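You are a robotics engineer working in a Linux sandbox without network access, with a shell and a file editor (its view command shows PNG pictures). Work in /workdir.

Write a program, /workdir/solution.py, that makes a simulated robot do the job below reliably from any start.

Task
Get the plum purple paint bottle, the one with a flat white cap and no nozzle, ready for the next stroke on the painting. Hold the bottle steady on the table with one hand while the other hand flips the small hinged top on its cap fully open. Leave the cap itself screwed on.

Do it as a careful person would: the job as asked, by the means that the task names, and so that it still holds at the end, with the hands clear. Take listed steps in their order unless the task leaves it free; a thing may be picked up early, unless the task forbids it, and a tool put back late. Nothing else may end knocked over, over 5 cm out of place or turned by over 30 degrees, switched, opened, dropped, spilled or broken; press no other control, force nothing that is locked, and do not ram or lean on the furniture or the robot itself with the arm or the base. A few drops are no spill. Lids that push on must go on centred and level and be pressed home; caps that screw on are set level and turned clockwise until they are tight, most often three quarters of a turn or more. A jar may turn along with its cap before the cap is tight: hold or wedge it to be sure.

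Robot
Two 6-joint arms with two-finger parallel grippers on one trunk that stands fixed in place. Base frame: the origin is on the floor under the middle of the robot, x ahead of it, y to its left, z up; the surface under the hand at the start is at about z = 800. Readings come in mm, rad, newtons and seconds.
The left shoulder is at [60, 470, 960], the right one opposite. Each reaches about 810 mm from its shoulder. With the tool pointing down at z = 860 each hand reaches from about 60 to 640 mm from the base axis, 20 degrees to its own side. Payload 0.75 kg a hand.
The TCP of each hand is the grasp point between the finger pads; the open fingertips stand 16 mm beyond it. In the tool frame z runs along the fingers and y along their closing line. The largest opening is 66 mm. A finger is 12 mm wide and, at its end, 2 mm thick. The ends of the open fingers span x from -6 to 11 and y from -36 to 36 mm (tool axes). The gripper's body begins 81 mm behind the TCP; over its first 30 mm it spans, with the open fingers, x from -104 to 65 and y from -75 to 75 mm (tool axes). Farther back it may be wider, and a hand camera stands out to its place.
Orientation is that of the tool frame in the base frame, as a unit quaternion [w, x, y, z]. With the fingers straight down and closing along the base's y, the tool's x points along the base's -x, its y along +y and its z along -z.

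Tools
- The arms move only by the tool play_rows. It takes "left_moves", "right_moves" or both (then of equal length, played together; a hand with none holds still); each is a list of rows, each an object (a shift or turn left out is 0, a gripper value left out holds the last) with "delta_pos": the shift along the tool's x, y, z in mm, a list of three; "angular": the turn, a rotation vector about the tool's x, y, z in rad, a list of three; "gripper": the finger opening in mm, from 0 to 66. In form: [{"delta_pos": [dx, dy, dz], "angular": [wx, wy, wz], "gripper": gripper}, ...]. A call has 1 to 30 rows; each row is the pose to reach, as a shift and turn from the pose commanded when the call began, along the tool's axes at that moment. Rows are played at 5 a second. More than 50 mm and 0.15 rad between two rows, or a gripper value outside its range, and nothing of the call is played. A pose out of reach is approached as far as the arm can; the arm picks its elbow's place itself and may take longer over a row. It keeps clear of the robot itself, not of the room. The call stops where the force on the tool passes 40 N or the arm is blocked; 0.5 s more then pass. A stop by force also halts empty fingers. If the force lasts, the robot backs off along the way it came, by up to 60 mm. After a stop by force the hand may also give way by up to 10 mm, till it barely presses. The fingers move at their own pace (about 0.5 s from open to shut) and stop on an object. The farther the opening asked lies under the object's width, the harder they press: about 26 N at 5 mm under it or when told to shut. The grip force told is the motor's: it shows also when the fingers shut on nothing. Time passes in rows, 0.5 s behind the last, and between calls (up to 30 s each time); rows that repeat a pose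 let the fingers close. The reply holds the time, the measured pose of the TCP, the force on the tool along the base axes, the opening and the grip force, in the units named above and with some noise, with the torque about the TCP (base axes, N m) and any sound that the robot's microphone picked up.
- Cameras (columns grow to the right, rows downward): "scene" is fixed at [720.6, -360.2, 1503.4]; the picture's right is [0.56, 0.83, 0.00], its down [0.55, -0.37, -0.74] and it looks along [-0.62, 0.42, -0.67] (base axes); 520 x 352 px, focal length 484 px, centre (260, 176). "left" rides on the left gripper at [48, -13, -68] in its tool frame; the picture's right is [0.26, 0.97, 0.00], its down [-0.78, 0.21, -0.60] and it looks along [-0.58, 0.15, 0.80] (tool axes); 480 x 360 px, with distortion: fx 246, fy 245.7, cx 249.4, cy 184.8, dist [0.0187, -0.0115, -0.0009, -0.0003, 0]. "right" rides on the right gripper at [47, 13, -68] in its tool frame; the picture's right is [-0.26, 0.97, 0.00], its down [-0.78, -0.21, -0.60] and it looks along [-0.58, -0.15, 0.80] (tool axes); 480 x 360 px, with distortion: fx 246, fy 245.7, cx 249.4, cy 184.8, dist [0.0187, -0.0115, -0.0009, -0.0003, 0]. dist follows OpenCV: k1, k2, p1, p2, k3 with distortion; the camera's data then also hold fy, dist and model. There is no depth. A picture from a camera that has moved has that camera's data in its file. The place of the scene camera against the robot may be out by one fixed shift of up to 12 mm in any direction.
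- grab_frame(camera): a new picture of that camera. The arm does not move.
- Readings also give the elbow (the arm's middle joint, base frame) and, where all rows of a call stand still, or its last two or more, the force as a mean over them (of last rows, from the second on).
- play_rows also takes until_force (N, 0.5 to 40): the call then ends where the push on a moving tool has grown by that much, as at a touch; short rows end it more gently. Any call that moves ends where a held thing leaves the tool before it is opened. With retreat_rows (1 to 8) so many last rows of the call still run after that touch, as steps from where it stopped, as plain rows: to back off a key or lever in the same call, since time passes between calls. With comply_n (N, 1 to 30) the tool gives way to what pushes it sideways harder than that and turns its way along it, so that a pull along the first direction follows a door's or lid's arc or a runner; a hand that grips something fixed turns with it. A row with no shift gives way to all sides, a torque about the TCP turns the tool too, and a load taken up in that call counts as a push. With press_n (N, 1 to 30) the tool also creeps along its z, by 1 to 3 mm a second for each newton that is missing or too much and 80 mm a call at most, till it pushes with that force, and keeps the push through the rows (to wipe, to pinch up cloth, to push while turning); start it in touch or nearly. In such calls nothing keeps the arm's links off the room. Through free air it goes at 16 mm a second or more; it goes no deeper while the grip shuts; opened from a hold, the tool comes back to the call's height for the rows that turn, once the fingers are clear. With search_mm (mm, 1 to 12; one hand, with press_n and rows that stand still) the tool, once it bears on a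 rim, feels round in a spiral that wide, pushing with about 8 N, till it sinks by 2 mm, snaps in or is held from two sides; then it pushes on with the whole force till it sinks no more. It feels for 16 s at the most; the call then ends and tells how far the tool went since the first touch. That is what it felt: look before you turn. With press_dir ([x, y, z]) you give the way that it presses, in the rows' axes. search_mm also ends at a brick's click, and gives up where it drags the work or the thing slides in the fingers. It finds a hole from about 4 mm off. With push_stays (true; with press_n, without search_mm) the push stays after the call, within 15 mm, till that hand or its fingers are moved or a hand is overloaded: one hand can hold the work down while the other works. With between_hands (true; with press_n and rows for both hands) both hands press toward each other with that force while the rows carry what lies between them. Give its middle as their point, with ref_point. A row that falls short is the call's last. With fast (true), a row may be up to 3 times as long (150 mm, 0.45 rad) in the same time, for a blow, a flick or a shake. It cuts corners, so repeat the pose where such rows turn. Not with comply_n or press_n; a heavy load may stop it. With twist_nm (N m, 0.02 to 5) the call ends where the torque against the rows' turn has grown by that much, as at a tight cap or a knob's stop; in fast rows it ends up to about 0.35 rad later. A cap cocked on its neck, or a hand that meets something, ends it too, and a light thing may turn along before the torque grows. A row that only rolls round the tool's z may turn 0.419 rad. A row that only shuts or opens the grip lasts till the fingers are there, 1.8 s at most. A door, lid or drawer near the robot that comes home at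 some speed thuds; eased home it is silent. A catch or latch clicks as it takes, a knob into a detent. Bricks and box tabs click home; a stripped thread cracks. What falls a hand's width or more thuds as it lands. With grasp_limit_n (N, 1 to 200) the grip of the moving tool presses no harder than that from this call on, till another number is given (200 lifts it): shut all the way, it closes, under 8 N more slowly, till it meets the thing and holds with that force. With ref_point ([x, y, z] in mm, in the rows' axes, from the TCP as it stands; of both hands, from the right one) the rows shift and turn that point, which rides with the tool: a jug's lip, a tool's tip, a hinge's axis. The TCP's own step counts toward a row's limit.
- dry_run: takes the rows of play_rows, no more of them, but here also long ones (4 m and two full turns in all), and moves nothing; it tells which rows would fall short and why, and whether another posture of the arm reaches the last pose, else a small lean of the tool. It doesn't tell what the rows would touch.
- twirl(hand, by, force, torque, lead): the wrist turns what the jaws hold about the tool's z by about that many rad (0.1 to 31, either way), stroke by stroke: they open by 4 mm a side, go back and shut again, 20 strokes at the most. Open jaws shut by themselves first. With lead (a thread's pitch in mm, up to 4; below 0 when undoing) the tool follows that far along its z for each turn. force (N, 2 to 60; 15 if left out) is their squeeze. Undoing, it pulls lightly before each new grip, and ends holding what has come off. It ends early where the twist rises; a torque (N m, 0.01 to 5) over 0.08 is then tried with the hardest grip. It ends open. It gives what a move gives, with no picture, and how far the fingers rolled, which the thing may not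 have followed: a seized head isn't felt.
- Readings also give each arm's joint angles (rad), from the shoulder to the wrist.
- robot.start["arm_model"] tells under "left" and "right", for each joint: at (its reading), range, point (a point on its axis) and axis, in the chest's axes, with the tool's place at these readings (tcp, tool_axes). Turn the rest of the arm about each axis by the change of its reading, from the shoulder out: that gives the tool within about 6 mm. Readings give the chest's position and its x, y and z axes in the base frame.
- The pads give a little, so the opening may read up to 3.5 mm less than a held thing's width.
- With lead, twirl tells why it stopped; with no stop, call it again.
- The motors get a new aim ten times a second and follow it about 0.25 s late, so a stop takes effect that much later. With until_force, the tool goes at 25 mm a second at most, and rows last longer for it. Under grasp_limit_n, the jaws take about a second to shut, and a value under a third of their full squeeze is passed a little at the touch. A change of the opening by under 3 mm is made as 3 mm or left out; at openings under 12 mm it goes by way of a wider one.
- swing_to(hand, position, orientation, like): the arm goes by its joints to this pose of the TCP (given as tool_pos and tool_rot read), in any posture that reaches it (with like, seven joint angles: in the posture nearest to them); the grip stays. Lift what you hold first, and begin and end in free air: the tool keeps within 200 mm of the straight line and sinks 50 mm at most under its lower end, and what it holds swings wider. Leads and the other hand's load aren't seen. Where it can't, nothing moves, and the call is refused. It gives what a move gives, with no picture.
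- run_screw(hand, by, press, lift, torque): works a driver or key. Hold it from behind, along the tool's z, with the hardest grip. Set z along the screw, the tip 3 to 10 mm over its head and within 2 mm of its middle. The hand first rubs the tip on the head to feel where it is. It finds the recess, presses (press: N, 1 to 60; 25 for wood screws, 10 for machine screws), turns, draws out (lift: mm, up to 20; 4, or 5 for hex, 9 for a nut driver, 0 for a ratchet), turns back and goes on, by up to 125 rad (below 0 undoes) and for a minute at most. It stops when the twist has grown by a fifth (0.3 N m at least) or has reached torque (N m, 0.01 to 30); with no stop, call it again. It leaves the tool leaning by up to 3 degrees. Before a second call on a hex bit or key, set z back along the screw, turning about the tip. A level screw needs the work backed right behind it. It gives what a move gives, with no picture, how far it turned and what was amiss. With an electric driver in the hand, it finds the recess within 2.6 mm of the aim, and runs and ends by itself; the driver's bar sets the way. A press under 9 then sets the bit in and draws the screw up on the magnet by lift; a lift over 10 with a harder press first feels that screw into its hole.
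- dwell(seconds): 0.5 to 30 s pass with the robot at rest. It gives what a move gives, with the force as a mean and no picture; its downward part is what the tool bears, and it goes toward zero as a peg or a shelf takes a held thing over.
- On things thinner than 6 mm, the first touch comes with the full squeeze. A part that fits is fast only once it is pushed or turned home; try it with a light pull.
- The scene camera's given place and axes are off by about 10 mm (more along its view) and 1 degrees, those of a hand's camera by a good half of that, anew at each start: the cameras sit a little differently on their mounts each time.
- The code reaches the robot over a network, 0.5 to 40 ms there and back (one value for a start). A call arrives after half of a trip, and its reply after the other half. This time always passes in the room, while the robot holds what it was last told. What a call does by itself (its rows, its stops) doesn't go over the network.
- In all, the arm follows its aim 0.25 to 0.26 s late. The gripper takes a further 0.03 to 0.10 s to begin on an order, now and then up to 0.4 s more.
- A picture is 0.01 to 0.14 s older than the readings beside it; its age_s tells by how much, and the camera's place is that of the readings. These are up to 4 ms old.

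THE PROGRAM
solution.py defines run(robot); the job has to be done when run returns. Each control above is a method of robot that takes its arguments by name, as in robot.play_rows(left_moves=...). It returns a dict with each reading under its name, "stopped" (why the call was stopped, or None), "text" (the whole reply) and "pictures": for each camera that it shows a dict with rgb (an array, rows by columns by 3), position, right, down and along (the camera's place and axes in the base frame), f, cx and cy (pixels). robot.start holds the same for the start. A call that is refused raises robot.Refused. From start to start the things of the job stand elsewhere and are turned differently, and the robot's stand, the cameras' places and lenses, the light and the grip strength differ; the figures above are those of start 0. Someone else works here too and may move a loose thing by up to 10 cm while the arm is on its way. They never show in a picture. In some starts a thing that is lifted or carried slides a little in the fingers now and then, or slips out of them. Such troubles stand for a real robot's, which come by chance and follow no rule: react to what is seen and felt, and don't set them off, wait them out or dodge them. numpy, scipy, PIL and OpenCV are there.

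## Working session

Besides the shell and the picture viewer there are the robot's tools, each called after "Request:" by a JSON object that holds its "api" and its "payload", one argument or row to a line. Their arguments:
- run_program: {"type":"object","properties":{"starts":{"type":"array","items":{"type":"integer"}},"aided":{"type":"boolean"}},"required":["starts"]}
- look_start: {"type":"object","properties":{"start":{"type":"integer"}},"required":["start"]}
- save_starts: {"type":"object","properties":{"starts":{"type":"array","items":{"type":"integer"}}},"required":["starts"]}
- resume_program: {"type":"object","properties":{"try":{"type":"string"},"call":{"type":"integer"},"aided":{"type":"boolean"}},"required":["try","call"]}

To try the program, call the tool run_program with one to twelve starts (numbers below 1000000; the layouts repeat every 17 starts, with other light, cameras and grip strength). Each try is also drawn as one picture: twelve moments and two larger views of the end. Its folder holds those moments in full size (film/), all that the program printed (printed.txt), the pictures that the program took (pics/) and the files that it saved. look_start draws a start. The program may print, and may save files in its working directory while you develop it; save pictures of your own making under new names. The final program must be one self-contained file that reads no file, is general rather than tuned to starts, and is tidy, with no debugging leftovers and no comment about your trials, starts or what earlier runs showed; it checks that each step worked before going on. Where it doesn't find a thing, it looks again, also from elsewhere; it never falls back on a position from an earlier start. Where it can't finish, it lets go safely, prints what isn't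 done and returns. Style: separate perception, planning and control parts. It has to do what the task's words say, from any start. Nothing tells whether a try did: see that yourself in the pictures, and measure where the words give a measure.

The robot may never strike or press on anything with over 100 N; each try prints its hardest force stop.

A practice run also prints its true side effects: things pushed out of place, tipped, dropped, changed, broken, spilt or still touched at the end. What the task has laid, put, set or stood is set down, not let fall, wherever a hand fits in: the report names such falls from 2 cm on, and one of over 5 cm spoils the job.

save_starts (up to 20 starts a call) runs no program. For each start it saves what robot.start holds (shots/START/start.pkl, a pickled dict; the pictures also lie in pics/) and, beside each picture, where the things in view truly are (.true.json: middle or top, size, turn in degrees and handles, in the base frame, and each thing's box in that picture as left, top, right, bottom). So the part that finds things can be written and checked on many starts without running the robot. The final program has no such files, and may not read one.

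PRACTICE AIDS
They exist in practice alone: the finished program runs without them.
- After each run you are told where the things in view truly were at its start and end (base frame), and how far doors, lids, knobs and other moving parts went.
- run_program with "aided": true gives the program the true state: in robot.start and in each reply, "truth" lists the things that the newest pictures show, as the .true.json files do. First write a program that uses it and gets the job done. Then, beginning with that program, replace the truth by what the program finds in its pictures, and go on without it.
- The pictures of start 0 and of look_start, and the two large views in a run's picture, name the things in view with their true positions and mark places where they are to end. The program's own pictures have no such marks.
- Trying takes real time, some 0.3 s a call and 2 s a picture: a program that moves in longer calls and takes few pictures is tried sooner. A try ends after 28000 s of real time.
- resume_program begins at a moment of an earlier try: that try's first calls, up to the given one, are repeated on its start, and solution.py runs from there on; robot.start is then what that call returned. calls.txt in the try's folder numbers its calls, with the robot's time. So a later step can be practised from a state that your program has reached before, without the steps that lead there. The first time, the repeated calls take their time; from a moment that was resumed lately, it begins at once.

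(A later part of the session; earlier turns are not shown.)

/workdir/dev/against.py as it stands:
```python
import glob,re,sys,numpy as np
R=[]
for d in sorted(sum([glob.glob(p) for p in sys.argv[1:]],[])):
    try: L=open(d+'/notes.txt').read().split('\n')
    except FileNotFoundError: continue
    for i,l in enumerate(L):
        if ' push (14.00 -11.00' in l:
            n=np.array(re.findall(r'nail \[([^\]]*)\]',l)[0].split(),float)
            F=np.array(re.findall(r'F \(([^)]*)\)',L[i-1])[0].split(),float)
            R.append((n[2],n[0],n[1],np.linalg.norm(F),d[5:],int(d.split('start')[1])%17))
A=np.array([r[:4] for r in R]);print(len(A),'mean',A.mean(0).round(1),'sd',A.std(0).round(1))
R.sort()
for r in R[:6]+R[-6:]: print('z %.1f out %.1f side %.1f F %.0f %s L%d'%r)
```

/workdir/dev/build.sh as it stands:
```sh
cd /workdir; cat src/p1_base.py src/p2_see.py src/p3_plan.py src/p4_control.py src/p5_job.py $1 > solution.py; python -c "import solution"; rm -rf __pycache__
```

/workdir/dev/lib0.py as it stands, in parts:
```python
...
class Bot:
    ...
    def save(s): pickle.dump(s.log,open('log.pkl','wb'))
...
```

```bash
cd /workdir && python dev/sum.py 'runs/028*'; python dev/against.py 'runs/028*'; sed -n '/Flipper come_near/,/swing_lid/p' runs/028_start227/notes.txt | grep -v "calibrate\|TRUE" | cut -c1-170;  sed -n '/Flipper come_near/,/swing_lid/p' runs/028_start144/notes.txt | grep -v "calibrate\|TRUE" | cut -c1-170
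```

```text
028_start138 l sk-56 grip0 capmove0 tilt0 end130 tabs 12/0.31 6/0.41 8/0.46 |L 15,-11 16,-3 14,7 6,19 <50 .90> |S <116 .94> <124 .92> <129 .92> <130 .82>
028_start143 l sk-60 grip0 capmove1 tilt0 end130 tabs 24/0.44 22/0.45 22/0.51 |L 17,-11 17,-0 16,8 8,20 <50 .86> |S <122 .97> <131 .92> <130 .79>
028_start144 l sk-63 grip1 capmove1 tilt0 end130 tabs 30/0.36 20/0.45 20/0.54 |L 18,-9 16,7 6,20 <54 .81> |S <123 .78> <131 .85> <130 .76>
028_start155 l sk-56 grip1 capmove1 tilt0 end130 tabs 10/0.22 12/0.37 12/0.41 |L 15,-12 16,-4 14,3 6,18 <47 .91> |S <119 .88> <130 .89> <131 .89>
028_start213 l sk22 grip1 capmove1 tilt0 end130 tabs 140/0.61 140/0.55 140/0.59 |L 14,-11 14,0 3,18 <43 .79> |S <116 .83> <123 .91> <128 .96> <127 .72>
028_start218 r sk-29 grip1 capmove1 tilt0 end130 tabs 174/0.25 172/0.36 176/0.46 |L 15,-11 15,-1 12,8 4,20 <48 .82> |S <117 .89> <123 .95> <128 .00> <128 .88>
028_start227 r sk57 grip2 capmove1 tilt0 end130 tabs -20/0.30 -18/0.36 -18/0.33 |L 16,-12 16,-9 15,-8 7,13 <47 .93> |S <123 .83> <128 .90> <130 .85>
028_start234 l sk-50 grip2 capmove1 tilt0 end130 tabs 30/0.29 28/0.06 30/0.01 |L 16,-12 15,-5 13,5 4,15 <41 .82> |S <113 .81> <119 .78> <123 .72> <130 .77> <131 .88>
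028_start235 r sk-29 grip1 capmove1 tilt0 end130 tabs 176/0.27 174/0.21 176/0.31 |L 15,-10 13,2 1,18 <42 .67> |S <119 .94> <117 .89> <129 .99> <126 .88>
028_start5002 r sk49 grip2 capmove1 tilt0 end130 tabs -8/0.60 -6/0.47 -6/0.54 |L 16,-12 15,-9 14,5 4,15 <54 .87> |S <120 .90> <127 .91> <130 .81>
028_start5005 l sk-60 grip0 capmove1 tilt0 end130 tabs 26/0.44 20/0.41 20/0.49 |L 17,-14 18,2 7,20 <50 .85> |S <127 .87> <131 .90> <131 .85>
028_start765431 r sk57 grip1 capmove1 tilt0 end130 tabs -22/0.31 -18/0.44 -18/0.46 |L 17,-12 18,-5 17,6 9,20 <50 .94> |S <122 .88> <128 .75> <130 .91>
12 mean [-11.5  16.    0.1  26. ] sd [1.4 1.1 0.8 7.1]
z -14.5 out 17.0 side 1.3 F 31 028_start5005 L7
z -12.4 out 16.4 side 1.1 F 33 028_start227 L6
z -12.3 out 15.5 side 0.5 F 31 028_start234 L13
z -12.3 out 17.3 side -0.4 F 27 028_start765431 L6
z -12.2 out 15.4 side -0.5 F 28 028_start155 L2
z -12.1 out 16.2 side 1.0 F 29 028_start5002 L4
z -11.3 out 16.8 side 0.4 F 31 028_start143 L7
z -11.0 out 15.4 side -0.8 F 12 028_start218 L14
z -10.7 out 13.9 side 0.2 F 20 028_start213 L9
z -10.6 out 15.3 side -0.2 F 29 028_start138 L2
z -9.5 out 14.8 side -1.7 F 11 028_start235 L14
z -9.3 out 17.6 side 0.0 F 31 028_start144 L8
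27 == Flipper come_near t 
28 follow r [ 526.5  -59.9 1003.8] err [ 1.1 -1.5 -1.8] F (4.10 1.10 4.40) gap 65.90 0.10 lag [ 0 -4  0 -2  9 -3  1] 0.0s
29 fit_bottle B([478.9   8.3 957.6] ax[-3.1  1.2] tab -18 lid 0 c0.83 b0.71 l0.94) 0.8s
29 == Flipper lift_tab t 
30 follow r [513.2 -21.2 980.5] err [ 0.4 -3.1 -2.3] F (-22.20 -12.40 1.20) gap 65.90 0.10 lag [  9  -2   0 -26   9  -8   1] 0.0s
31 follow r [513.1 -19.  981.6] err [ 0.3 -0.9 -1.2] F (-20.60 -12.80 0.20) gap 65.90 0.10 lag [  8  -2   0 -26  10  -5   2] 0.0s
32 fit_bottle B([478.2   9.  959.3] ax[-3.4  0.9] tab -18 lid 0 c0.84 b0.77 l0.93) 0.5s
33 follow r [508.6  -3.2 986.1] err [-0.3  0.4  1.6] F (-22.20 -14.20 1.70) gap 65.90 0.10 lag [  6  -1   0 -22  10  -6   5] 0.0s
34 fit_bottle B([478.7   9.6 959.9] ax[-3.5  1.2] tab -18 lid 0 c0.89 b0.67 l1.00) 0.5s
35 follow r [505.5  -2.9 984.6] err [-0.6 -0.9 -1.4] F (27.60 14.30 -4.20) gap 65.90 0.10 lag [  8 -47   0  -6   9 -10  -3] 0.0s
36 follow r [503.6   0.1 984.4] err [ 2.7  0.4 -1.2] F (28.90 15.20 -3.00) gap 65.90 0.10 lag [  8 -57   0  14  16  -8 -14] 0.0s
36 push (14.00 -11.00 0.00) nail [ 16.4   1.1 -12.4] 0.0s
37 follow r [503.   -1.3 988. ] err [ 2.8 -1.2 -9.6] F (5.10 1.70 -10.20) gap 65.90 0.10 lag [ 11 -63   0  -3  18   4   3] 0.0s
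37 push (14.00 1.00 0.00) nail [16.1 -0.7 -8.7] 0.0s
38 follow r [502.   -1.8 988.2] err [  4.5  -2.6 -14.2] F (18.60 7.70 -11.10) gap 65.90 0.00 lag [ 14 -70   0  -4  19   7   7] 0.0s
38 push (11.50 6.00 0.00) nail [15.4 -1.5 -8.5] 0.0s
39 follow r [ 493.1    3.  1008.6] err [-2.2  1.5  1.3] F (24.70 15.80 -2.80) gap 65.90 0.10 lag [  4 -45   0 -10   8   4   6] 0.0s
39 push (9.50 11.00 0.00) nail [ 6.7  0.9 12.6] 0.0s
40 follow r [ 504.3   -0.7 1007.3] err [-0.1  0.7  1.4] F (-10.10 -4.60 2.60) gap 65.90 0.00 lag [ -2  -3   0 -11   7   0  -5] 0.0s
40 == Flipper measure_lid t 
41 fit_lid B([480.1   8.7 960.9] ax[-3.   1.6] tab -15 lid 47 c0.86 b0.68 l0.93) 0.9s
41 == Flipper swing_lid t 
33 == Flipper come_near t 
34 follow l [515.5  -4.8 999.7] err [-0.8  0.7 -0.5] F (3.50 -2.20 4.90) gap 65.90 0.10 lag [-4  1  0 -8 11  0 -2] 0.0s
35 fit_bottle B([480.1 -72.4 965. ] ax[-0.6 -0.7] tab 20 lid 0 c0.85 b0.58 l0.91) 0.7s
35 == Flipper lift_tab t 
36 follow l [507.5 -43.9 988.3] err [-2.   1.1 -0.5] F (-19.30 14.70 1.90) gap 65.90 0.00 lag [  3   2   0 -27   2  -9   4] 0.0s
37 follow l [509.2 -44.7 986.9] err [-0.3  0.3 -1.9] F (-16.70 13.20 2.60) gap 65.90 0.10 lag [  3   0   0 -26   3  -4   1] 0.0s
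38 fit_bottle B([481.5 -72.6 965.5] ax[-0.7 -0.7] tab 20 lid 0 c0.92 b0.57 l0.94) 0.4s
39 follow l [509.4 -57.6 989.6] err [-1.1  1.6  0.3] F (-20.10 15.40 0.10) gap 65.90 0.00 lag [  4  11   0 -44  -4  -3  11] 0.0s
40 fit_bottle B([482.1 -73.2 965.2] ax[-0.5 -0.2] tab 20 lid 0 c0.88 b0.59 l0.88) 0.6s
41 follow l [507.2 -61.5 989.5] err [-0.5 -0.5 -0.2] F (-9.50 9.30 2.80) gap 65.90 0.00 lag [  2   7   0 -37  -5  -1  13] 0.0s
42 follow l [505.8 -61.6 991.4] err [3.2 1.3 1.7] F (25.30 -16.80 -3.60) gap 65.90 0.10 lag [  7 -51   0   2  14  -4 -10] 0.0s
42 push (14.00 -11.00 0.00) nail [17.6  0.  -9.3] 0.0s
43 follow l [ 504.4  -64.5 1007.8] err [ 1.9 -1.5  6.1] F (9.50 -6.70 -5.60) gap 65.90 0.10 lag [  2 -51   0 -11   5   5   2] 0.0s
43 push (14.00 1.00 0.00) nail [15.8 -2.5  7. ] 0.0s
44 follow l [ 495.1  -67.1 1021. ] err [ 3.1 -0.3  4.4] F (25.00 -17.10 -1.00) gap 65.90 0.00 lag [  5 -50   0   0  -4   2  10] 0.0s
44 push (3.00 16.00 0.00) nail [ 5.9 -1.9 20.4] 0.0s
45 follow l [ 508.5  -62.9 1000.8] err [ 1.4 -1.6 -8.9] F (-9.90 7.50 2.20) gap 65.90 0.10 lag [ -4 -15   0   5  12   2 -11] 0.0s
45 == Flipper measure_lid t 
46 fit_lid B([482.3 -72.5 965.2] ax[ 0.1 -1.6] tab 21 lid 54 c0.80 b0.62 l0.81) 0.7s
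46 == Flipper swing_lid t 
```

```bash
cd /workdir && sh dev/build.sh && cp solution.py final_v3.py && grep -c "" solution.py; grep -n "pickle\|truth\|open(" solution.py; awk 'length>120' solution.py; grep -n "#" solution.py | grep -v "====" | cut -c1-140
```

```text
1296
28:# Geometry
145:# Perception
148:# The bottle's parts as (radius, height), with the height counted from the top of the shut lid.
154:# The thumb tab as a box (middle, half sizes) and the hinge, with x pointing out along the tab.
158:# Lid angles: still as good as shut, room for a finger under it, where lifting the tab leaves it, at its stop.
161:# Where each hand's camera nominally sits in its tool frame: place, then rows right, down, along.
225:# ---- the hand's camera, measured against the fingers ---------------------------------
316:# ---- the bottle ----------------------------------------------------------------------
655:# Planning
658:# Balls (x, y, z, radius) that cover the open gripper, in the tool frame.
668:# The way of the holding hand, as (height over the table, distance back from the bottle's axis).
673:# The way of the flipping finger, as (distance from the bottle's axis towards the tab, height over the shut
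674:# lid, distance back along the fingers).
832:# Control
859:    # The lag of a joint whose angle falls (first row) or rises, and its growth with the hand's reach.
1127:# The job
```

Request:
{"api": "run_program", "payload": {
  "starts": [300,301,302,303,304,305,306,307,308,309,310,311]
}}

```text
start 300: the program ran to its end; ended at 73 s after 54 calls; force stops 0; side effects: none; picture: runs/029_start300/film.png
truly, at the start (base frame, mm): plum paint bottle middle [326.0, -19.0, 880.0], turned -12.0 degrees; plum flip top middle [326.0, -19.0, 967.0], turned to -0.0 degrees (shut 0.0, open 130.0); plum bottle cap middle [326.0, -19.0, 956.0], turned -12.0 degrees
truly, at the end (base frame, mm): plum paint bottle middle [327.0, -19.0, 880.0], turned -12.0 degrees; plum flip top middle [333.0, 8.0, 975.0], turned to 130.0 degrees (shut 0.0, open 130.0); plum bottle cap middle [327.0, -19.0, 956.0], turned -12.0 degrees; sky blue cup lid middle [581.0, 384.0, 894.0], turned -90.0 degrees; sky blue paint cup middle [581.0, 384.0, 847.0], turned -90.0 degrees
truly, parts that move: plum flip top turns from 0 (shut) to 130 (open) degrees: -0 at the start, -0 to 130 on the way, 130 at the end
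Done: the bottle stands free with its hinged top open at about 129 degrees.

start 301: the program ran to its end; ended at 73 s after 57 calls; force stops 0; side effects: none; picture: runs/029_start301/film.png
truly, at the start (base frame, mm): plum paint bottle middle [438.0, 38.0, 880.0], turned -122.0 degrees; plum flip top middle [438.0, 38.0, 967.0], turned to -0.0 degrees (shut 0.0, open 130.0); plum bottle cap middle [438.0, 38.0, 956.0], turned -122.0 degrees; sky blue cup lid middle [631.0, 334.0, 894.0], turned -90.0 degrees; sky blue paint cup middle [631.0, 334.0, 847.0], turned -90.0 degrees
truly, at the end (base frame, mm): plum paint bottle middle [439.0, 38.0, 880.0], turned -122.0 degrees; plum flip top middle [462.0, 24.0, 975.0], turned to 130.0 degrees (shut 0.0, open 130.0); plum bottle cap middle [439.0, 38.0, 956.0], turned -122.0 degrees
truly, parts that move: plum flip top turns from 0 (shut) to 130 (open) degrees: -0 at the start, -0 to 130 on the way, 130 at the end
Done: the bottle stands free with its hinged top open at about 126 degrees.

start 302: the program ran to its end; ended at 83 s after 63 calls; force stops 0; side effects: none; picture: runs/029_start302/film.png
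truly, at the start (base frame, mm): plum paint bottle middle [414.0, -93.0, 880.0], turned 118.0 degrees; plum flip top middle [414.0, -93.0, 967.0], turned to -0.0 degrees (shut 0.0, open 130.0); plum bottle cap middle [414.0, -93.0, 956.0], turned 118.0 degrees; sky blue cup lid middle [631.0, 334.0, 894.0], turned -90.0 degrees; aqua cup lid middle [673.0, 413.0, 886.0], turned 10.0 degrees; sky blue paint cup middle [631.0, 334.0, 847.0], turned -90.0 degrees; mint flip top middle [747.0, 426.0, 969.0], turned to -0.0 degrees (shut 0.0, open 130.0); mint bottle cap middle [747.0, 426.0, 957.0], turned -70.0 degrees; aqua paint cup middle [673.0, 413.0, 843.0], turned 10.0 degrees; viridian cup lid middle [719.0, 332.0, 898.0], turned -50.0 degrees; teal nozzle tip middle [780.0, 361.0, 990.0], turned to -0.0 degrees (shut 0.0, open 130.0); mint paint bottle middle [747.0, 426.0, 881.0], turned -70.0 degrees; teal nozzle cap middle [784.0, 372.0, 972.0], turned 158.0 degrees; viridian paint cup middle [719.0, 331.0, 849.0], turned -50.0 degrees
truly, at the end (base frame, mm): plum paint bottle middle [414.0, -94.0, 880.0], turned 118.0 degrees; plum flip top middle [389.0, -107.0, 975.0], turned to 130.0 degrees (shut 0.0, open 130.0); plum bottle cap middle [414.0, -94.0, 956.0], turned 118.0 degrees; sky blue cup lid middle [631.0, 334.0, 894.0], turned -90.0 degrees
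truly, parts that move: plum flip top turns from 0 (shut) to 130 (open) degrees: -0 at the start, -0 to 130 on the way, 130 at the end; mint flip top turns from 0 (shut) to 130 (open) degrees: -0 at the start, -0 to -0 on the way, -0 at the end; teal nozzle tip turns from 0 (shut) to 130 (open) degrees: -0 at the start, -0 to -0 on the way, -0 at the end
Done: the bottle stands free with its hinged top open at about 131 degrees.

start 303: the program ran to its end; ended at 107 s after 86 calls; force stops 0; side effects: none; picture: runs/029_start303/film.png
truly, at the start (base frame, mm): plum paint bottle middle [358.0, -127.0, 880.0], turned -95.0 degrees; plum flip top middle [358.0, -127.0, 967.0], turned to -0.0 degrees (shut 0.0, open 130.0); plum bottle cap middle [358.0, -127.0, 956.0], turned -95.0 degrees
truly, at the end (base frame, mm): plum paint bottle middle [359.0, -128.0, 880.0], turned -94.0 degrees; plum flip top middle [387.0, -130.0, 975.0], turned to 130.0 degrees (shut 0.0, open 130.0); plum bottle cap middle [359.0, -128.0, 956.0], turned -94.0 degrees; sky blue cup lid middle [581.0, 334.0, 894.0], turned -90.0 degrees; sky blue paint cup middle [581.0, 334.0, 847.0], turned -90.0 degrees
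truly, parts that move: plum flip top turns from 0 (shut) to 130 (open) degrees: -0 at the start, -0 to 130 on the way, 130 at the end
Done: the bottle stands free with its hinged top open at about 128 degrees.

start 304: the program ran to its end; ended at 78 s after 57 calls; force stops 0; side effects: none; picture: runs/029_start304/film.png
truly, at the start (base frame, mm): plum paint bottle middle [444.0, -74.0, 880.0], turned -86.0 degrees; plum flip top middle [444.0, -74.0, 967.0], turned to -0.0 degrees (shut 0.0, open 130.0); plum bottle cap middle [444.0, -74.0, 956.0], turned -86.0 degrees
truly, at the end (base frame, mm): plum paint bottle middle [446.0, -74.0, 880.0], turned -85.0 degrees; plum flip top middle [473.0, -72.0, 975.0], turned to 130.0 degrees (shut 0.0, open 130.0); plum bottle cap middle [446.0, -74.0, 956.0], turned -85.0 degrees
truly, parts that move: plum flip top turns from 0 (shut) to 130 (open) degrees: -0 at the start, -0 to 130 on the way, 130 at the end
Done: the bottle stands free with its hinged top open at about 129 degrees.

start 305: the program ran to its end; ended at 70 s after 53 calls; force stops 0; side effects: none; picture: runs/029_start305/film.png
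truly, at the start (base frame, mm): plum paint bottle middle [428.0, -26.0, 880.0], turned -19.0 degrees; plum flip top middle [428.0, -26.0, 967.0], turned to -0.0 degrees (shut 0.0, open 130.0); plum bottle cap middle [428.0, -26.0, 956.0], turned -19.0 degrees
truly, at the end (base frame, mm): plum paint bottle middle [429.0, -26.0, 880.0], turned -19.0 degrees; plum flip top middle [438.0, 0.0, 975.0], turned to 130.0 degrees (shut 0.0, open 130.0); plum bottle cap middle [429.0, -26.0, 956.0], turned -19.0 degrees; sky blue cup lid middle [581.0, 384.0, 894.0], turned -90.0 degrees
truly, parts that move: plum flip top turns from 0 (shut) to 130 (open) degrees: -0 at the start, -0 to 130 on the way, 130 at the end
Done: the bottle stands free with its hinged top open at about 129 degrees.

start 306: the program ran to its end; ended at 73 s after 57 calls; force stops 0; side effects: none; picture: runs/029_start306/film.png
truly, at the start (base frame, mm): plum paint bottle middle [435.0, -69.0, 880.0], turned -51.0 degrees; plum flip top middle [435.0, -69.0, 967.0], turned to -0.0 degrees (shut 0.0, open 130.0); plum bottle cap middle [435.0, -69.0, 956.0], turned -51.0 degrees
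truly, at the end (base frame, mm): plum paint bottle middle [437.0, -69.0, 880.0], turned -51.0 degrees; plum flip top middle [458.0, -51.0, 975.0], turned to 130.0 degrees (shut 0.0, open 130.0); plum bottle cap middle [437.0, -69.0, 956.0], turned -51.0 degrees; sky blue cup lid middle [631.0, 284.0, 894.0], turned -90.0 degrees
truly, parts that move: plum flip top turns from 0 (shut) to 130 (open) degrees: -0 at the start, -0 to 130 on the way, 130 at the end
Done: the bottle stands free with its hinged top open at about 128 degrees.

start 307: the program ran to its end; ended at 82 s after 61 calls; force stops 0; side effects: none; picture: runs/029_start307/film.png
truly, at the start (base frame, mm): plum paint bottle middle [529.0, -114.0, 880.0], turned 122.0 degrees; plum flip top middle [529.0, -114.0, 967.0], turned to -0.0 degrees (shut 0.0, open 130.0); plum bottle cap middle [529.0, -114.0, 956.0], turned 122.0 degrees
truly, at the end (base frame, mm): plum paint bottle middle [530.0, -113.0, 880.0], turned 122.0 degrees; plum flip top middle [507.0, -128.0, 975.0], turned to 130.0 degrees (shut 0.0, open 130.0); plum bottle cap middle [530.0, -113.0, 956.0], turned 122.0 degrees; sky blue cup lid middle [631.0, 284.0, 894.0], turned -90.0 degrees
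truly, parts that move: plum flip top turns from 0 (shut) to 130 (open) degrees: -0 at the start, -0 to 130 on the way, 130 at the end
Done: the bottle stands free with its hinged top open at about 129 degrees.

start 308: the program ran to its end; ended at 80 s after 61 calls; force stops 0; side effects: none; picture: runs/029_start308/film.png
truly, at the start (base frame, mm): plum paint bottle middle [378.0, -60.0, 880.0], turned 100.0 degrees; plum flip top middle [378.0, -60.0, 967.0], turned to -0.0 degrees (shut 0.0, open 130.0); plum bottle cap middle [378.0, -60.0, 956.0], turned 100.0 degrees
truly, at the end (base frame, mm): plum paint bottle middle [376.0, -60.0, 880.0], turned 100.0 degrees; plum flip top middle [348.0, -64.0, 975.0], turned to 130.0 degrees (shut 0.0, open 130.0); plum bottle cap middle [376.0, -60.0, 956.0], turned 100.0 degrees
truly, parts that move: plum flip top turns from 0 (shut) to 130 (open) degrees: -0 at the start, -0 to 130 on the way, 130 at the end
Done: the bottle stands free with its hinged top open at about 131 degrees.

start 309: the program ran to its end; ended at 74 s after 57 calls; force stops 0; side effects: none; picture: runs/029_start309/film.png
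truly, at the start (base frame, mm): plum paint bottle middle [457.0, -113.0, 880.0], turned -77.0 degrees; plum flip top middle [457.0, -113.0, 967.0], turned to -0.0 degrees (shut 0.0, open 130.0); plum bottle cap middle [457.0, -113.0, 956.0], turned -77.0 degrees
truly, at the end (base frame, mm): plum paint bottle middle [458.0, -114.0, 880.0], turned -77.0 degrees; plum flip top middle [485.0, -108.0, 975.0], turned to 130.0 degrees (shut 0.0, open 130.0); plum bottle cap middle [458.0, -114.0, 956.0], turned -77.0 degrees; sky blue cup lid middle [581.0, 384.0, 894.0], turned -90.0 degrees
truly, parts that move: plum flip top turns from 0 (shut) to 130 (open) degrees: -0 at the start, -0 to 130 on the way, 130 at the end
Done: the bottle stands free with its hinged top open at about 128 degrees.

start 310: the program ran to its end; ended at 80 s after 59 calls; force stops 0; side effects: none; picture: runs/029_start310/film.png
truly, at the start (base frame, mm): plum paint bottle middle [408.0, -25.0, 880.0], turned 82.0 degrees; plum flip top middle [408.0, -25.0, 967.0], turned to -0.0 degrees (shut 0.0, open 130.0); plum bottle cap middle [408.0, -25.0, 956.0], turned 82.0 degrees
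truly, at the end (base frame, mm): plum paint bottle middle [409.0, -26.0, 880.0], turned 82.0 degrees; plum flip top middle [381.0, -22.0, 975.0], turned to 130.0 degrees (shut 0.0, open 130.0); plum bottle cap middle [409.0, -26.0, 956.0], turned 82.0 degrees
truly, parts that move: plum flip top turns from 0 (shut) to 130 (open) degrees: -0 at the start, -0 to 130 on the way, 130 at the end
Done: the bottle stands free with its hinged top open at about 129 degrees.

start 311: the program ran to its end; ended at 83 s after 64 calls; force stops 0; side effects: none; picture: runs/029_start311/film.png
truly, at the start (base frame, mm): plum paint bottle middle [459.0, 74.0, 880.0], turned -23.0 degrees; plum flip top middle [459.0, 74.0, 967.0], turned to -0.0 degrees (shut 0.0, open 130.0); plum bottle cap middle [459.0, 74.0, 956.0], turned -23.0 degrees; sky blue cup lid middle [631.0, 384.0, 894.0], turned -90.0 degrees
truly, at the end (base frame, mm): plum paint bottle middle [459.0, 74.0, 880.0], turned -23.0 degrees; plum flip top middle [470.0, 99.0, 975.0], turned to 130.0 degrees (shut 0.0, open 130.0); plum bottle cap middle [459.0, 74.0, 956.0], turned -23.0 degrees
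truly, parts that move: plum flip top turns from 0 (shut) to 130 (open) degrees: -0 at the start, -0 to 130 on the way, 130 at the end; teal nozzle tip turns from 0 (shut) to 130 (open) degrees: -0 at the start, -0 to -0 on the way, -0 at the end
Done: the bottle stands free with its hinged top open at about 128 degrees.
```

Request:
{"api": "run_program", "payload": {
  "starts": [312,313,314,315,316,317,318,319,320,321,322,323]
}}

```text
start 312: the program ran to its end; ended at 81 s after 59 calls; force stops 0; side effects: none; picture: runs/030_start312/film.png
truly, at the start (base frame, mm): plum paint bottle middle [478.0, 5.0, 880.0], turned 70.0 degrees; plum flip top middle [478.0, 5.0, 967.0], turned to -0.0 degrees (shut 0.0, open 130.0); plum bottle cap middle [478.0, 5.0, 956.0], turned 70.0 degrees
truly, at the end (base frame, mm): plum paint bottle middle [478.0, 6.0, 880.0], turned 72.0 degrees; plum flip top middle [451.0, 15.0, 975.0], turned to 130.0 degrees (shut 0.0, open 130.0); plum bottle cap middle [478.0, 6.0, 956.0], turned 72.0 degrees
truly, parts that move: plum flip top turns from 0 (shut) to 130 (open) degrees: -0 at the start, -0 to 130 on the way, 130 at the end; teal nozzle tip turns from 0 (shut) to 130 (open) degrees: -0 at the start, -0 to -0 on the way, -0 at the end; mint flip top turns from 0 (shut) to 130 (open) degrees: -0 at the start, -0 to -0 on the way, -0 at the end
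Done: the bottle stands free with its hinged top open at about 130 degrees.

start 313: the program ran to its end; ended at 77 s after 60 calls; force stops 0; side effects: none; picture: runs/030_start313/film.png
truly, at the start (base frame, mm): plum paint bottle middle [510.0, 17.0, 880.0], turned 114.0 degrees; plum flip top middle [510.0, 17.0, 967.0], turned to -0.0 degrees (shut 0.0, open 130.0); plum bottle cap middle [510.0, 17.0, 956.0], turned 114.0 degrees; sky blue cup lid middle [681.0, 284.0, 894.0], turned -90.0 degrees
truly, at the end (base frame, mm): plum paint bottle middle [511.0, 17.0, 880.0], turned 112.0 degrees; plum flip top middle [485.0, 6.0, 975.0], turned to 130.0 degrees (shut 0.0, open 130.0); plum bottle cap middle [511.0, 17.0, 956.0], turned 112.0 degrees
truly, parts that move: plum flip top turns from 0 (shut) to 130 (open) degrees: -0 at the start, -0 to 130 on the way, 130 at the end; mint flip top turns from 0 (shut) to 130 (open) degrees: -0 at the start, -0 to -0 on the way, -0 at the end
Done: the bottle stands free with its hinged top open at about 131 degrees.

start 314: the program ran to its end; ended at 82 s after 61 calls; force stops 0; side effects: none; picture: runs/030_start314/film.png
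truly, at the start (base frame, mm): plum paint bottle middle [488.0, -69.0, 880.0], turned 114.0 degrees; plum flip top middle [488.0, -69.0, 967.0], turned to -0.0 degrees (shut 0.0, open 130.0); plum bottle cap middle [488.0, -69.0, 956.0], turned 114.0 degrees
truly, at the end (base frame, mm): plum paint bottle middle [489.0, -69.0, 880.0], turned 114.0 degrees; plum flip top middle [464.0, -80.0, 975.0], turned to 130.0 degrees (shut 0.0, open 130.0); plum bottle cap middle [489.0, -69.0, 956.0], turned 114.0 degrees; sky blue cup lid middle [631.0, 284.0, 894.0], turned -90.0 degrees
truly, parts that move: plum flip top turns from 0 (shut) to 130 (open) degrees: -0 at the start, -0 to 130 on the way, 130 at the end
Done: the bottle stands free with its hinged top open at about 130 degrees.

start 315: the program ran to its end; ended at 78 s after 58 calls; force stops 0; side effects: none; picture: runs/030_start315/film.png
truly, at the start (base frame, mm): plum paint bottle middle [561.0, 20.0, 880.0], turned -129.0 degrees; plum flip top middle [561.0, 20.0, 967.0], turned to -0.0 degrees (shut 0.0, open 130.0); plum bottle cap middle [561.0, 20.0, 956.0], turned -129.0 degrees
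truly, at the end (base frame, mm): plum paint bottle middle [565.0, 18.0, 880.0], turned -130.0 degrees; plum flip top middle [586.0, 0.0, 975.0], turned to 130.0 degrees (shut 0.0, open 130.0); plum bottle cap middle [565.0, 18.0, 956.0], turned -130.0 degrees
truly, parts that move: plum flip top turns from 0 (shut) to 130 (open) degrees: -0 at the start, -0 to 130 on the way, 130 at the end; teal nozzle tip turns from 0 (shut) to 130 (open) degrees: -0 at the start, -0 to -0 on the way, -0 at the end; mint flip top turns from 0 (shut) to 130 (open) degrees: -0 at the start, -0 to -0 on the way, -0 at the end
Done: the bottle stands free with its hinged top open at about 129 degrees.

start 316: the program ran to its end; ended at 75 s after 57 calls; force stops 0; side effects: none; picture: runs/030_start316/film.png
truly, at the start (base frame, mm): plum paint bottle middle [436.0, -73.0, 880.0], turned 33.0 degrees; plum flip top middle [436.0, -73.0, 967.0], turned to -0.0 degrees (shut 0.0, open 130.0); plum bottle cap middle [436.0, -73.0, 956.0], turned 33.0 degrees
truly, at the end (base frame, mm): plum paint bottle middle [438.0, -75.0, 880.0], turned 34.0 degrees; plum flip top middle [423.0, -52.0, 975.0], turned to 130.0 degrees (shut 0.0, open 130.0); plum bottle cap middle [438.0, -75.0, 956.0], turned 34.0 degrees
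truly, parts that move: plum flip top turns from 0 (shut) to 130 (open) degrees: -0 at the start, -0 to 130 on the way, 130 at the end
Done: the bottle stands free with its hinged top open at about 132 degrees.

start 317: the program ran to its end; ended at 79 s after 57 calls; force stops 0; side effects: none; picture: runs/030_start317/film.png
truly, at the start (base frame, mm): plum paint bottle middle [326.0, -19.0, 880.0], turned -12.0 degrees; plum flip top middle [326.0, -19.0, 967.0], turned to -0.0 degrees (shut 0.0, open 130.0); plum bottle cap middle [326.0, -19.0, 956.0], turned -12.0 degrees
truly, at the end (base frame, mm): plum paint bottle middle [326.0, -20.0, 880.0], turned -13.0 degrees; plum flip top middle [332.0, 7.0, 975.0], turned to 130.0 degrees (shut 0.0, open 130.0); plum bottle cap middle [326.0, -20.0, 956.0], turned -13.0 degrees; sky blue cup lid middle [581.0, 384.0, 894.0], turned -90.0 degrees; sky blue paint cup middle [581.0, 384.0, 847.0], turned -90.0 degrees
truly, parts that move: plum flip top turns from 0 (shut) to 130 (open) degrees: -0 at the start, -0 to 130 on the way, 130 at the end
Done: the bottle stands free with its hinged top open at about 129 degrees.

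start 318: the program ran to its end; ended at 79 s after 60 calls; force stops 0; side effects: none; picture: runs/030_start318/film.png
truly, at the start (base frame, mm): plum paint bottle middle [438.0, 38.0, 880.0], turned -122.0 degrees; plum flip top middle [438.0, 38.0, 967.0], turned to -0.0 degrees (shut 0.0, open 130.0); plum bottle cap middle [438.0, 38.0, 956.0], turned -122.0 degrees
truly, at the end (base frame, mm): plum paint bottle middle [439.0, 39.0, 880.0], turned -122.0 degrees; plum flip top middle [463.0, 24.0, 975.0], turned to 130.0 degrees (shut 0.0, open 130.0); plum bottle cap middle [439.0, 39.0, 956.0], turned -122.0 degrees
truly, parts that move: plum flip top turns from 0 (shut) to 130 (open) degrees: -0 at the start, -0 to 130 on the way, 130 at the end
Done: the bottle stands free with its hinged top open at about 130 degrees.

start 319: the program ran to its end; ended at 81 s after 60 calls; force stops 0; side effects: none; picture: runs/030_start319/film.png
truly, at the start (base frame, mm): plum paint bottle middle [414.0, -93.0, 880.0], turned 118.0 degrees; plum flip top middle [414.0, -93.0, 967.0], turned to -0.0 degrees (shut 0.0, open 130.0); plum bottle cap middle [414.0, -93.0, 956.0], turned 118.0 degrees
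truly, at the end (base frame, mm): plum paint bottle middle [416.0, -92.0, 880.0], turned 117.0 degrees; plum flip top middle [392.0, -105.0, 975.0], turned to 130.0 degrees (shut 0.0, open 130.0); plum bottle cap middle [416.0, -92.0, 956.0], turned 117.0 degrees; sky blue cup lid middle [631.0, 334.0, 894.0], turned -90.0 degrees
truly, parts that move: plum flip top turns from 0 (shut) to 130 (open) degrees: -0 at the start, -0 to 130 on the way, 130 at the end
Done: the bottle stands free with its hinged top open at about 130 degrees.

start 320: the program ran to its end; ended at 80 s after 59 calls; force stops 0; side effects: none; picture: runs/030_start320/film.png
truly, at the start (base frame, mm): plum paint bottle middle [358.0, -127.0, 880.0], turned -95.0 degrees; plum flip top middle [358.0, -127.0, 967.0], turned to -0.0 degrees (shut 0.0, open 130.0); plum bottle cap middle [358.0, -127.0, 956.0], turned -95.0 degrees; canvas riser middle [680.0, -392.0, 830.0], turned -76.0 degrees
truly, at the end (base frame, mm): plum paint bottle middle [359.0, -128.0, 880.0], turned -94.0 degrees; plum flip top middle [387.0, -130.0, 975.0], turned to 130.0 degrees (shut 0.0, open 130.0); plum bottle cap middle [359.0, -128.0, 956.0], turned -94.0 degrees; sky blue cup lid middle [581.0, 334.0, 894.0], turned -90.0 degrees; sky blue paint cup middle [581.0, 334.0, 847.0], turned -90.0 degrees
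truly, parts that move: plum flip top turns from 0 (shut) to 130 (open) degrees: -0 at the start, -0 to 130 on the way, 130 at the end
Done: the bottle stands free with its hinged top open at about 128 degrees.

start 321: the program ran to its end; ended at 77 s after 57 calls; force stops 0; side effects: none; picture: runs/030_start321/film.png
truly, at the start (base frame, mm): plum paint bottle middle [444.0, -74.0, 880.0], turned -86.0 degrees; plum flip top middle [444.0, -74.0, 967.0], turned to -0.0 degrees (shut 0.0, open 130.0); plum bottle cap middle [444.0, -74.0, 956.0], turned -86.0 degrees
truly, at the end (base frame, mm): plum paint bottle middle [445.0, -75.0, 880.0], turned -86.0 degrees; plum flip top middle [473.0, -73.0, 975.0], turned to 130.0 degrees (shut 0.0, open 130.0); plum bottle cap middle [445.0, -75.0, 956.0], turned -86.0 degrees
truly, parts that move: plum flip top turns from 0 (shut) to 130 (open) degrees: -0 at the start, -0 to 130 on the way, 130 at the end
Done: the bottle stands free with its hinged top open at about 124 degrees.

start 322: the program ran to its end; ended at 71 s after 54 calls; force stops 0; side effects: none; picture: runs/030_start322/film.png
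truly, at the start (base frame, mm): plum paint bottle middle [428.0, -26.0, 880.0], turned -20.0 degrees; plum flip top middle [428.0, -26.0, 967.0], turned to -0.0 degrees (shut 0.0, open 130.0); plum bottle cap middle [428.0, -26.0, 956.0], turned -20.0 degrees
truly, at the end (base frame, mm): plum paint bottle middle [430.0, -26.0, 880.0], turned -19.0 degrees; plum flip top middle [438.0, 0.0, 975.0], turned to 130.0 degrees (shut 0.0, open 130.0); plum bottle cap middle [430.0, -26.0, 956.0], turned -19.0 degrees; sky blue cup lid middle [581.0, 384.0, 894.0], turned -90.0 degrees
truly, parts that move: plum flip top turns from 0 (shut) to 130 (open) degrees: -0 at the start, -0 to 130 on the way, 130 at the end
Done: the bottle stands free with its hinged top open at about 128 degrees.

start 323: the program ran to its end; ended at 74 s after 55 calls; force stops 0; side effects: none; picture: runs/030_start323/film.png
truly, at the start (base frame, mm): plum paint bottle middle [435.0, -69.0, 880.0], turned -51.0 degrees; plum flip top middle [435.0, -69.0, 967.0], turned to -0.0 degrees (shut 0.0, open 130.0); plum bottle cap middle [435.0, -69.0, 956.0], turned -51.0 degrees
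truly, at the end (base frame, mm): plum paint bottle middle [437.0, -69.0, 880.0], turned -51.0 degrees; plum flip top middle [458.0, -52.0, 975.0], turned to 130.0 degrees (shut 0.0, open 130.0); plum bottle cap middle [437.0, -69.0, 956.0], turned -51.0 degrees; sky blue cup lid middle [631.0, 284.0, 894.0], turned -90.0 degrees
truly, parts that move: plum flip top turns from 0 (shut) to 130 (open) degrees: -0 at the start, -0 to 130 on the way, 130 at the end
Done: the bottle stands free with its hinged top open at about 127 degrees.
```

Request:
{"api": "run_program", "payload": {
  "starts": [324,325,326,327,328,329,330,331,332,333,334,335]
}}

```text
start 324: the program ran to its end; ended at 81 s after 58 calls; force stops 0; side effects: none; picture: runs/031_start324/film.png
truly, at the start (base frame, mm): plum paint bottle middle [529.0, -114.0, 880.0], turned 122.0 degrees; plum flip top middle [529.0, -114.0, 967.0], turned to -0.0 degrees (shut 0.0, open 130.0); plum bottle cap middle [529.0, -114.0, 956.0], turned 122.0 degrees
truly, at the end (base frame, mm): plum paint bottle middle [531.0, -113.0, 880.0], turned 121.0 degrees; plum flip top middle [508.0, -127.0, 975.0], turned to 130.0 degrees (shut 0.0, open 130.0); plum bottle cap middle [531.0, -113.0, 956.0], turned 121.0 degrees; sky blue cup lid middle [631.0, 284.0, 894.0], turned -90.0 degrees
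truly, parts that move: plum flip top turns from 0 (shut) to 130 (open) degrees: -0 at the start, -0 to 130 on the way, 130 at the end
Done: the bottle stands free with its hinged top open at about 130 degrees.

start 325: the program ran to its end; ended at 83 s after 62 calls; force stops 0; side effects: none; picture: runs/031_start325/film.png
truly, at the start (base frame, mm): plum paint bottle middle [378.0, -60.0, 880.0], turned 100.0 degrees; plum flip top middle [378.0, -60.0, 967.0], turned to -0.0 degrees (shut 0.0, open 130.0); plum bottle cap middle [378.0, -60.0, 956.0], turned 100.0 degrees
truly, at the end (base frame, mm): plum paint bottle middle [376.0, -60.0, 880.0], turned 99.0 degrees; plum flip top middle [348.0, -64.0, 975.0], turned to 130.0 degrees (shut 0.0, open 130.0); plum bottle cap middle [376.0, -60.0, 956.0], turned 99.0 degrees
truly, parts that move: plum flip top turns from 0 (shut) to 130 (open) degrees: -0 at the start, -0 to 130 on the way, 130 at the end
Done: the bottle stands free with its hinged top open at about 129 degrees.

start 326: the program ran to its end; ended at 74 s after 56 calls; force stops 0; side effects: none; picture: runs/031_start326/film.png
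truly, at the start (base frame, mm): plum paint bottle middle [457.0, -113.0, 880.0], turned -77.0 degrees; plum flip top middle [457.0, -113.0, 967.0], turned to -0.0 degrees (shut 0.0, open 130.0); sky blue cup lid middle [581.0, 384.0, 894.0], turned -90.0 degrees; plum bottle cap middle [457.0, -113.0, 956.0], turned -77.0 degrees; aqua cup lid middle [623.0, 463.0, 886.0], turned 10.0 degrees; sky blue paint cup middle [581.0, 384.0, 847.0], turned -90.0 degrees; mint flip top middle [697.0, 476.0, 969.0], turned to -0.0 degrees (shut 0.0, open 130.0); mint bottle cap middle [697.0, 476.0, 957.0], turned -70.0 degrees; aqua paint cup middle [623.0, 463.0, 843.0], turned 10.0 degrees; viridian cup lid middle [670.0, 381.0, 898.0], turned -50.0 degrees; teal nozzle tip middle [730.0, 411.0, 990.0], turned to -0.0 degrees (shut 0.0, open 130.0); teal nozzle cap middle [734.0, 422.0, 972.0], turned 158.0 degrees; mint paint bottle middle [697.0, 476.0, 881.0], turned -70.0 degrees; viridian paint cup middle [670.0, 381.0, 849.0], turned -50.0 degrees; canvas riser middle [680.0, -342.0, 830.0], turned -76.0 degrees; teal squeeze bottle middle [734.0, 422.0, 879.0], turned 158.0 degrees
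truly, at the end (base frame, mm): plum paint bottle middle [461.0, -113.0, 880.0], turned -76.0 degrees; plum flip top middle [488.0, -107.0, 975.0], turned to 130.0 degrees (shut 0.0, open 130.0); plum bottle cap middle [461.0, -113.0, 956.0], turned -76.0 degrees; sky blue cup lid middle [581.0, 384.0, 894.0], turned -90.0 degrees
truly, parts that move: plum flip top turns from 0 (shut) to 130 (open) degrees: -0 at the start, -0 to 130 on the way, 130 at the end; mint flip top turns from 0 (shut) to 130 (open) degrees: -0 at the start, -0 to -0 on the way, -0 at the end; teal nozzle tip turns from 0 (shut) to 130 (open) degrees: -0 at the start, -0 to -0 on the way, -0 at the end
Done: the bottle stands free with its hinged top open at about 131 degrees.

start 327: the program ran to its end; ended at 85 s after 66 calls; force stops 0; side effects: none; picture: runs/031_start327/film.png
truly, at the start (base frame, mm): plum paint bottle middle [408.0, -25.0, 880.0], turned 82.0 degrees; plum flip top middle [408.0, -25.0, 967.0], turned to -0.0 degrees (shut 0.0, open 130.0); plum bottle cap middle [408.0, -25.0, 956.0], turned 82.0 degrees
truly, at the end (base frame, mm): plum paint bottle middle [408.0, -26.0, 880.0], turned 82.0 degrees; plum flip top middle [381.0, -22.0, 975.0], turned to 130.0 degrees (shut 0.0, open 130.0); plum bottle cap middle [408.0, -26.0, 956.0], turned 82.0 degrees
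truly, parts that move: plum flip top turns from 0 (shut) to 130 (open) degrees: -0 at the start, -0 to 130 on the way, 130 at the end
Done: the bottle stands free with its hinged top open at about 129 degrees.

start 328: the program ran to its end; ended at 82 s after 61 calls; force stops 0; side effects: none; picture: runs/031_start328/film.png
truly, at the start (base frame, mm): plum paint bottle middle [459.0, 74.0, 880.0], turned -23.0 degrees; plum flip top middle [459.0, 74.0, 967.0], turned to -0.0 degrees (shut 0.0, open 130.0); plum bottle cap middle [459.0, 74.0, 956.0], turned -23.0 degrees
truly, at the end (base frame, mm): plum paint bottle middle [458.0, 71.0, 880.0], turned -24.0 degrees; plum flip top middle [469.0, 96.0, 975.0], turned to 130.0 degrees (shut 0.0, open 130.0); plum bottle cap middle [458.0, 71.0, 956.0], turned -24.0 degrees
truly, parts that move: plum flip top turns from 0 (shut) to 130 (open) degrees: -0 at the start, -0 to 130 on the way, 130 at the end; teal nozzle tip turns from 0 (shut) to 130 (open) degrees: -0 at the start, -0 to -0 on the way, -0 at the end
Done: the bottle stands free with its hinged top open at about 129 degrees.

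start 329: the program ran to its end; ended at 78 s after 59 calls; force stops 0; side effects: none; picture: runs/031_start329/film.png
truly, at the start (base frame, mm): plum paint bottle middle [478.0, 5.0, 880.0], turned 70.0 degrees; plum flip top middle [478.0, 5.0, 967.0], turned to -0.0 degrees (shut 0.0, open 130.0); plum bottle cap middle [478.0, 5.0, 956.0], turned 70.0 degrees; sky blue cup lid middle [631.0, 384.0, 894.0], turned -90.0 degrees
truly, at the end (base frame, mm): plum paint bottle middle [477.0, 5.0, 880.0], turned 70.0 degrees; plum flip top middle [451.0, 15.0, 975.0], turned to 130.0 degrees (shut 0.0, open 130.0); plum bottle cap middle [477.0, 5.0, 956.0], turned 70.0 degrees
truly, parts that move: plum flip top turns from 0 (shut) to 130 (open) degrees: -0 at the start, -0 to 130 on the way, 130 at the end; teal nozzle tip turns from 0 (shut) to 130 (open) degrees: -0 at the start, -0 to -0 on the way, -0 at the end; mint flip top turns from 0 (shut) to 130 (open) degrees: -0 at the start, -0 to -0 on the way, -0 at the end
Done: the bottle stands free with its hinged top open at about 130 degrees.

start 330: the program ran to its end; ended at 77 s after 60 calls; force stops 0; side effects: none; picture: runs/031_start330/film.png
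truly, at the start (base frame, mm): plum paint bottle middle [510.0, 17.0, 880.0], turned 114.0 degrees; plum flip top middle [510.0, 17.0, 967.0], turned to -0.0 degrees (shut 0.0, open 130.0); plum bottle cap middle [510.0, 17.0, 956.0], turned 114.0 degrees
truly, at the end (base frame, mm): plum paint bottle middle [510.0, 17.0, 880.0], turned 114.0 degrees; plum flip top middle [485.0, 6.0, 975.0], turned to 130.0 degrees (shut 0.0, open 130.0); plum bottle cap middle [510.0, 17.0, 956.0], turned 114.0 degrees
truly, parts that move: plum flip top turns from 0 (shut) to 130 (open) degrees: -0 at the start, -0 to 130 on the way, 130 at the end; teal nozzle tip turns from 0 (shut) to 130 (open) degrees: -0 at the start, -0 to -0 on the way, -0 at the end
Done: the bottle stands free with its hinged top open at about 131 degrees.

start 331: the program ran to its end; ended at 86 s after 61 calls; force stops 0; side effects: none; picture: runs/031_start331/film.png
truly, at the start (base frame, mm): plum paint bottle middle [488.0, -69.0, 880.0], turned 115.0 degrees; plum flip top middle [488.0, -69.0, 967.0], turned to -0.0 degrees (shut 0.0, open 130.0); plum bottle cap middle [488.0, -69.0, 956.0], turned 115.0 degrees
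truly, at the end (base frame, mm): plum paint bottle middle [489.0, -69.0, 880.0], turned 113.0 degrees; plum flip top middle [463.0, -80.0, 975.0], turned to 130.0 degrees (shut 0.0, open 130.0); plum bottle cap middle [489.0, -69.0, 956.0], turned 113.0 degrees; sky blue cup lid middle [631.0, 284.0, 894.0], turned -90.0 degrees
truly, parts that move: plum flip top turns from 0 (shut) to 130 (open) degrees: -0 at the start, -0 to 130 on the way, 130 at the end
Done: the bottle stands free with its hinged top open at about 130 degrees.

start 332: the program ran to its end; ended at 76 s after 55 calls; force stops 0; side effects: none; picture: runs/031_start332/film.png
truly, at the start (base frame, mm): plum paint bottle middle [561.0, 20.0, 880.0], turned -129.0 degrees; plum flip top middle [561.0, 20.0, 967.0], turned to -0.0 degrees (shut 0.0, open 130.0); plum bottle cap middle [561.0, 20.0, 956.0], turned -129.0 degrees; sky blue cup lid middle [681.0, 284.0, 894.0], turned -90.0 degrees
truly, at the end (base frame, mm): plum paint bottle middle [563.0, 20.0, 880.0], turned -129.0 degrees; plum flip top middle [584.0, 2.0, 975.0], turned to 130.0 degrees (shut 0.0, open 130.0); plum bottle cap middle [563.0, 20.0, 956.0], turned -129.0 degrees
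truly, parts that move: plum flip top turns from 0 (shut) to 130 (open) degrees: -0 at the start, -0 to 130 on the way, 130 at the end; teal nozzle tip turns from 0 (shut) to 130 (open) degrees: -0 at the start, -0 to -0 on the way, -0 at the end; mint flip top turns from 0 (shut) to 130 (open) degrees: -0 at the start, -0 to -0 on the way, -0 at the end
Done: the bottle stands free with its hinged top open at about 129 degrees.

start 333: the program ran to its end; ended at 77 s after 58 calls; force stops 0; side effects: none; picture: runs/031_start333/film.png
truly, at the start (base frame, mm): plum paint bottle middle [436.0, -73.0, 880.0], turned 33.0 degrees; plum flip top middle [436.0, -73.0, 967.0], turned to -0.0 degrees (shut 0.0, open 130.0); plum bottle cap middle [436.0, -73.0, 956.0], turned 33.0 degrees
truly, at the end (base frame, mm): plum paint bottle middle [437.0, -74.0, 880.0], turned 33.0 degrees; plum flip top middle [422.0, -51.0, 975.0], turned to 130.0 degrees (shut 0.0, open 130.0); plum bottle cap middle [437.0, -74.0, 956.0], turned 33.0 degrees
truly, parts that move: plum flip top turns from 0 (shut) to 130 (open) degrees: -0 at the start, -0 to 130 on the way, 130 at the end; teal nozzle tip turns from 0 (shut) to 130 (open) degrees: -0 at the start, -0 to -0 on the way, -0 at the end
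Done: the bottle stands free with its hinged top open at about 133 degrees.

start 334: the program ran to its end; ended at 77 s after 55 calls; force stops 0; side effects: none; picture: runs/031_start334/film.png
truly, at the start (base frame, mm): plum paint bottle middle [326.0, -19.0, 880.0], turned -13.0 degrees; plum flip top middle [326.0, -19.0, 967.0], turned to -0.0 degrees (shut 0.0, open 130.0); plum bottle cap middle [326.0, -19.0, 956.0], turned -13.0 degrees
truly, at the end (base frame, mm): plum paint bottle middle [327.0, -20.0, 880.0], turned -13.0 degrees; plum flip top middle [333.0, 7.0, 975.0], turned to 130.0 degrees (shut 0.0, open 130.0); plum bottle cap middle [327.0, -20.0, 956.0], turned -13.0 degrees; sky blue cup lid middle [581.0, 384.0, 894.0], turned -90.0 degrees; sky blue paint cup middle [581.0, 384.0, 847.0], turned -90.0 degrees
truly, parts that move: plum flip top turns from 0 (shut) to 130 (open) degrees: -0 at the start, -0 to 130 on the way, 130 at the end
Done: the bottle stands free with its hinged top open at about 127 degrees.

start 335: the program ran to its end; ended at 78 s after 58 calls; force stops 0; side effects: none; picture: runs/031_start335/film.png
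truly, at the start (base frame, mm): plum paint bottle middle [438.0, 38.0, 880.0], turned -122.0 degrees; plum flip top middle [438.0, 38.0, 967.0], turned to -0.0 degrees (shut 0.0, open 130.0); plum bottle cap middle [438.0, 38.0, 956.0], turned -122.0 degrees; sky blue cup lid middle [631.0, 334.0, 894.0], turned -90.0 degrees; sky blue paint cup middle [631.0, 334.0, 847.0], turned -90.0 degrees
truly, at the end (base frame, mm): plum paint bottle middle [438.0, 37.0, 880.0], turned -122.0 degrees; plum flip top middle [461.0, 23.0, 975.0], turned to 130.0 degrees (shut 0.0, open 130.0); plum bottle cap middle [438.0, 37.0, 956.0], turned -122.0 degrees
truly, parts that move: plum flip top turns from 0 (shut) to 130 (open) degrees: -0 at the start, -0 to 130 on the way, 130 at the end
Done: the bottle stands free with its hinged top open at about 129 degrees.
```

```bash
cd /workdir && python - <<'EOF'
from PIL import Image,ImageDraw
import glob
f=sorted(glob.glob('runs/029_start303/pics/*_right.png'))
print([x[-13:-10] for x in f])
f=f[-19:-1]
M=Image.new('RGB',(300*6,260*3))
for i,k in enumerate(f):
    im=Image.open(k).convert('RGB').crop((0,0,300,260));ImageDraw.Draw(im).text((5,5),k[-13:-10],fill='yellow');M.paste(im,(i%6*300,i//6*260))
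M.save('dev/m.png')
EOF
```

```text
['000', '005', '009', '011', '015', '029', '035', '037', '039', '048', '052', '055', '058', '063', '066', '069', '074', '076', '080', '085', '087', '091', '103']
```

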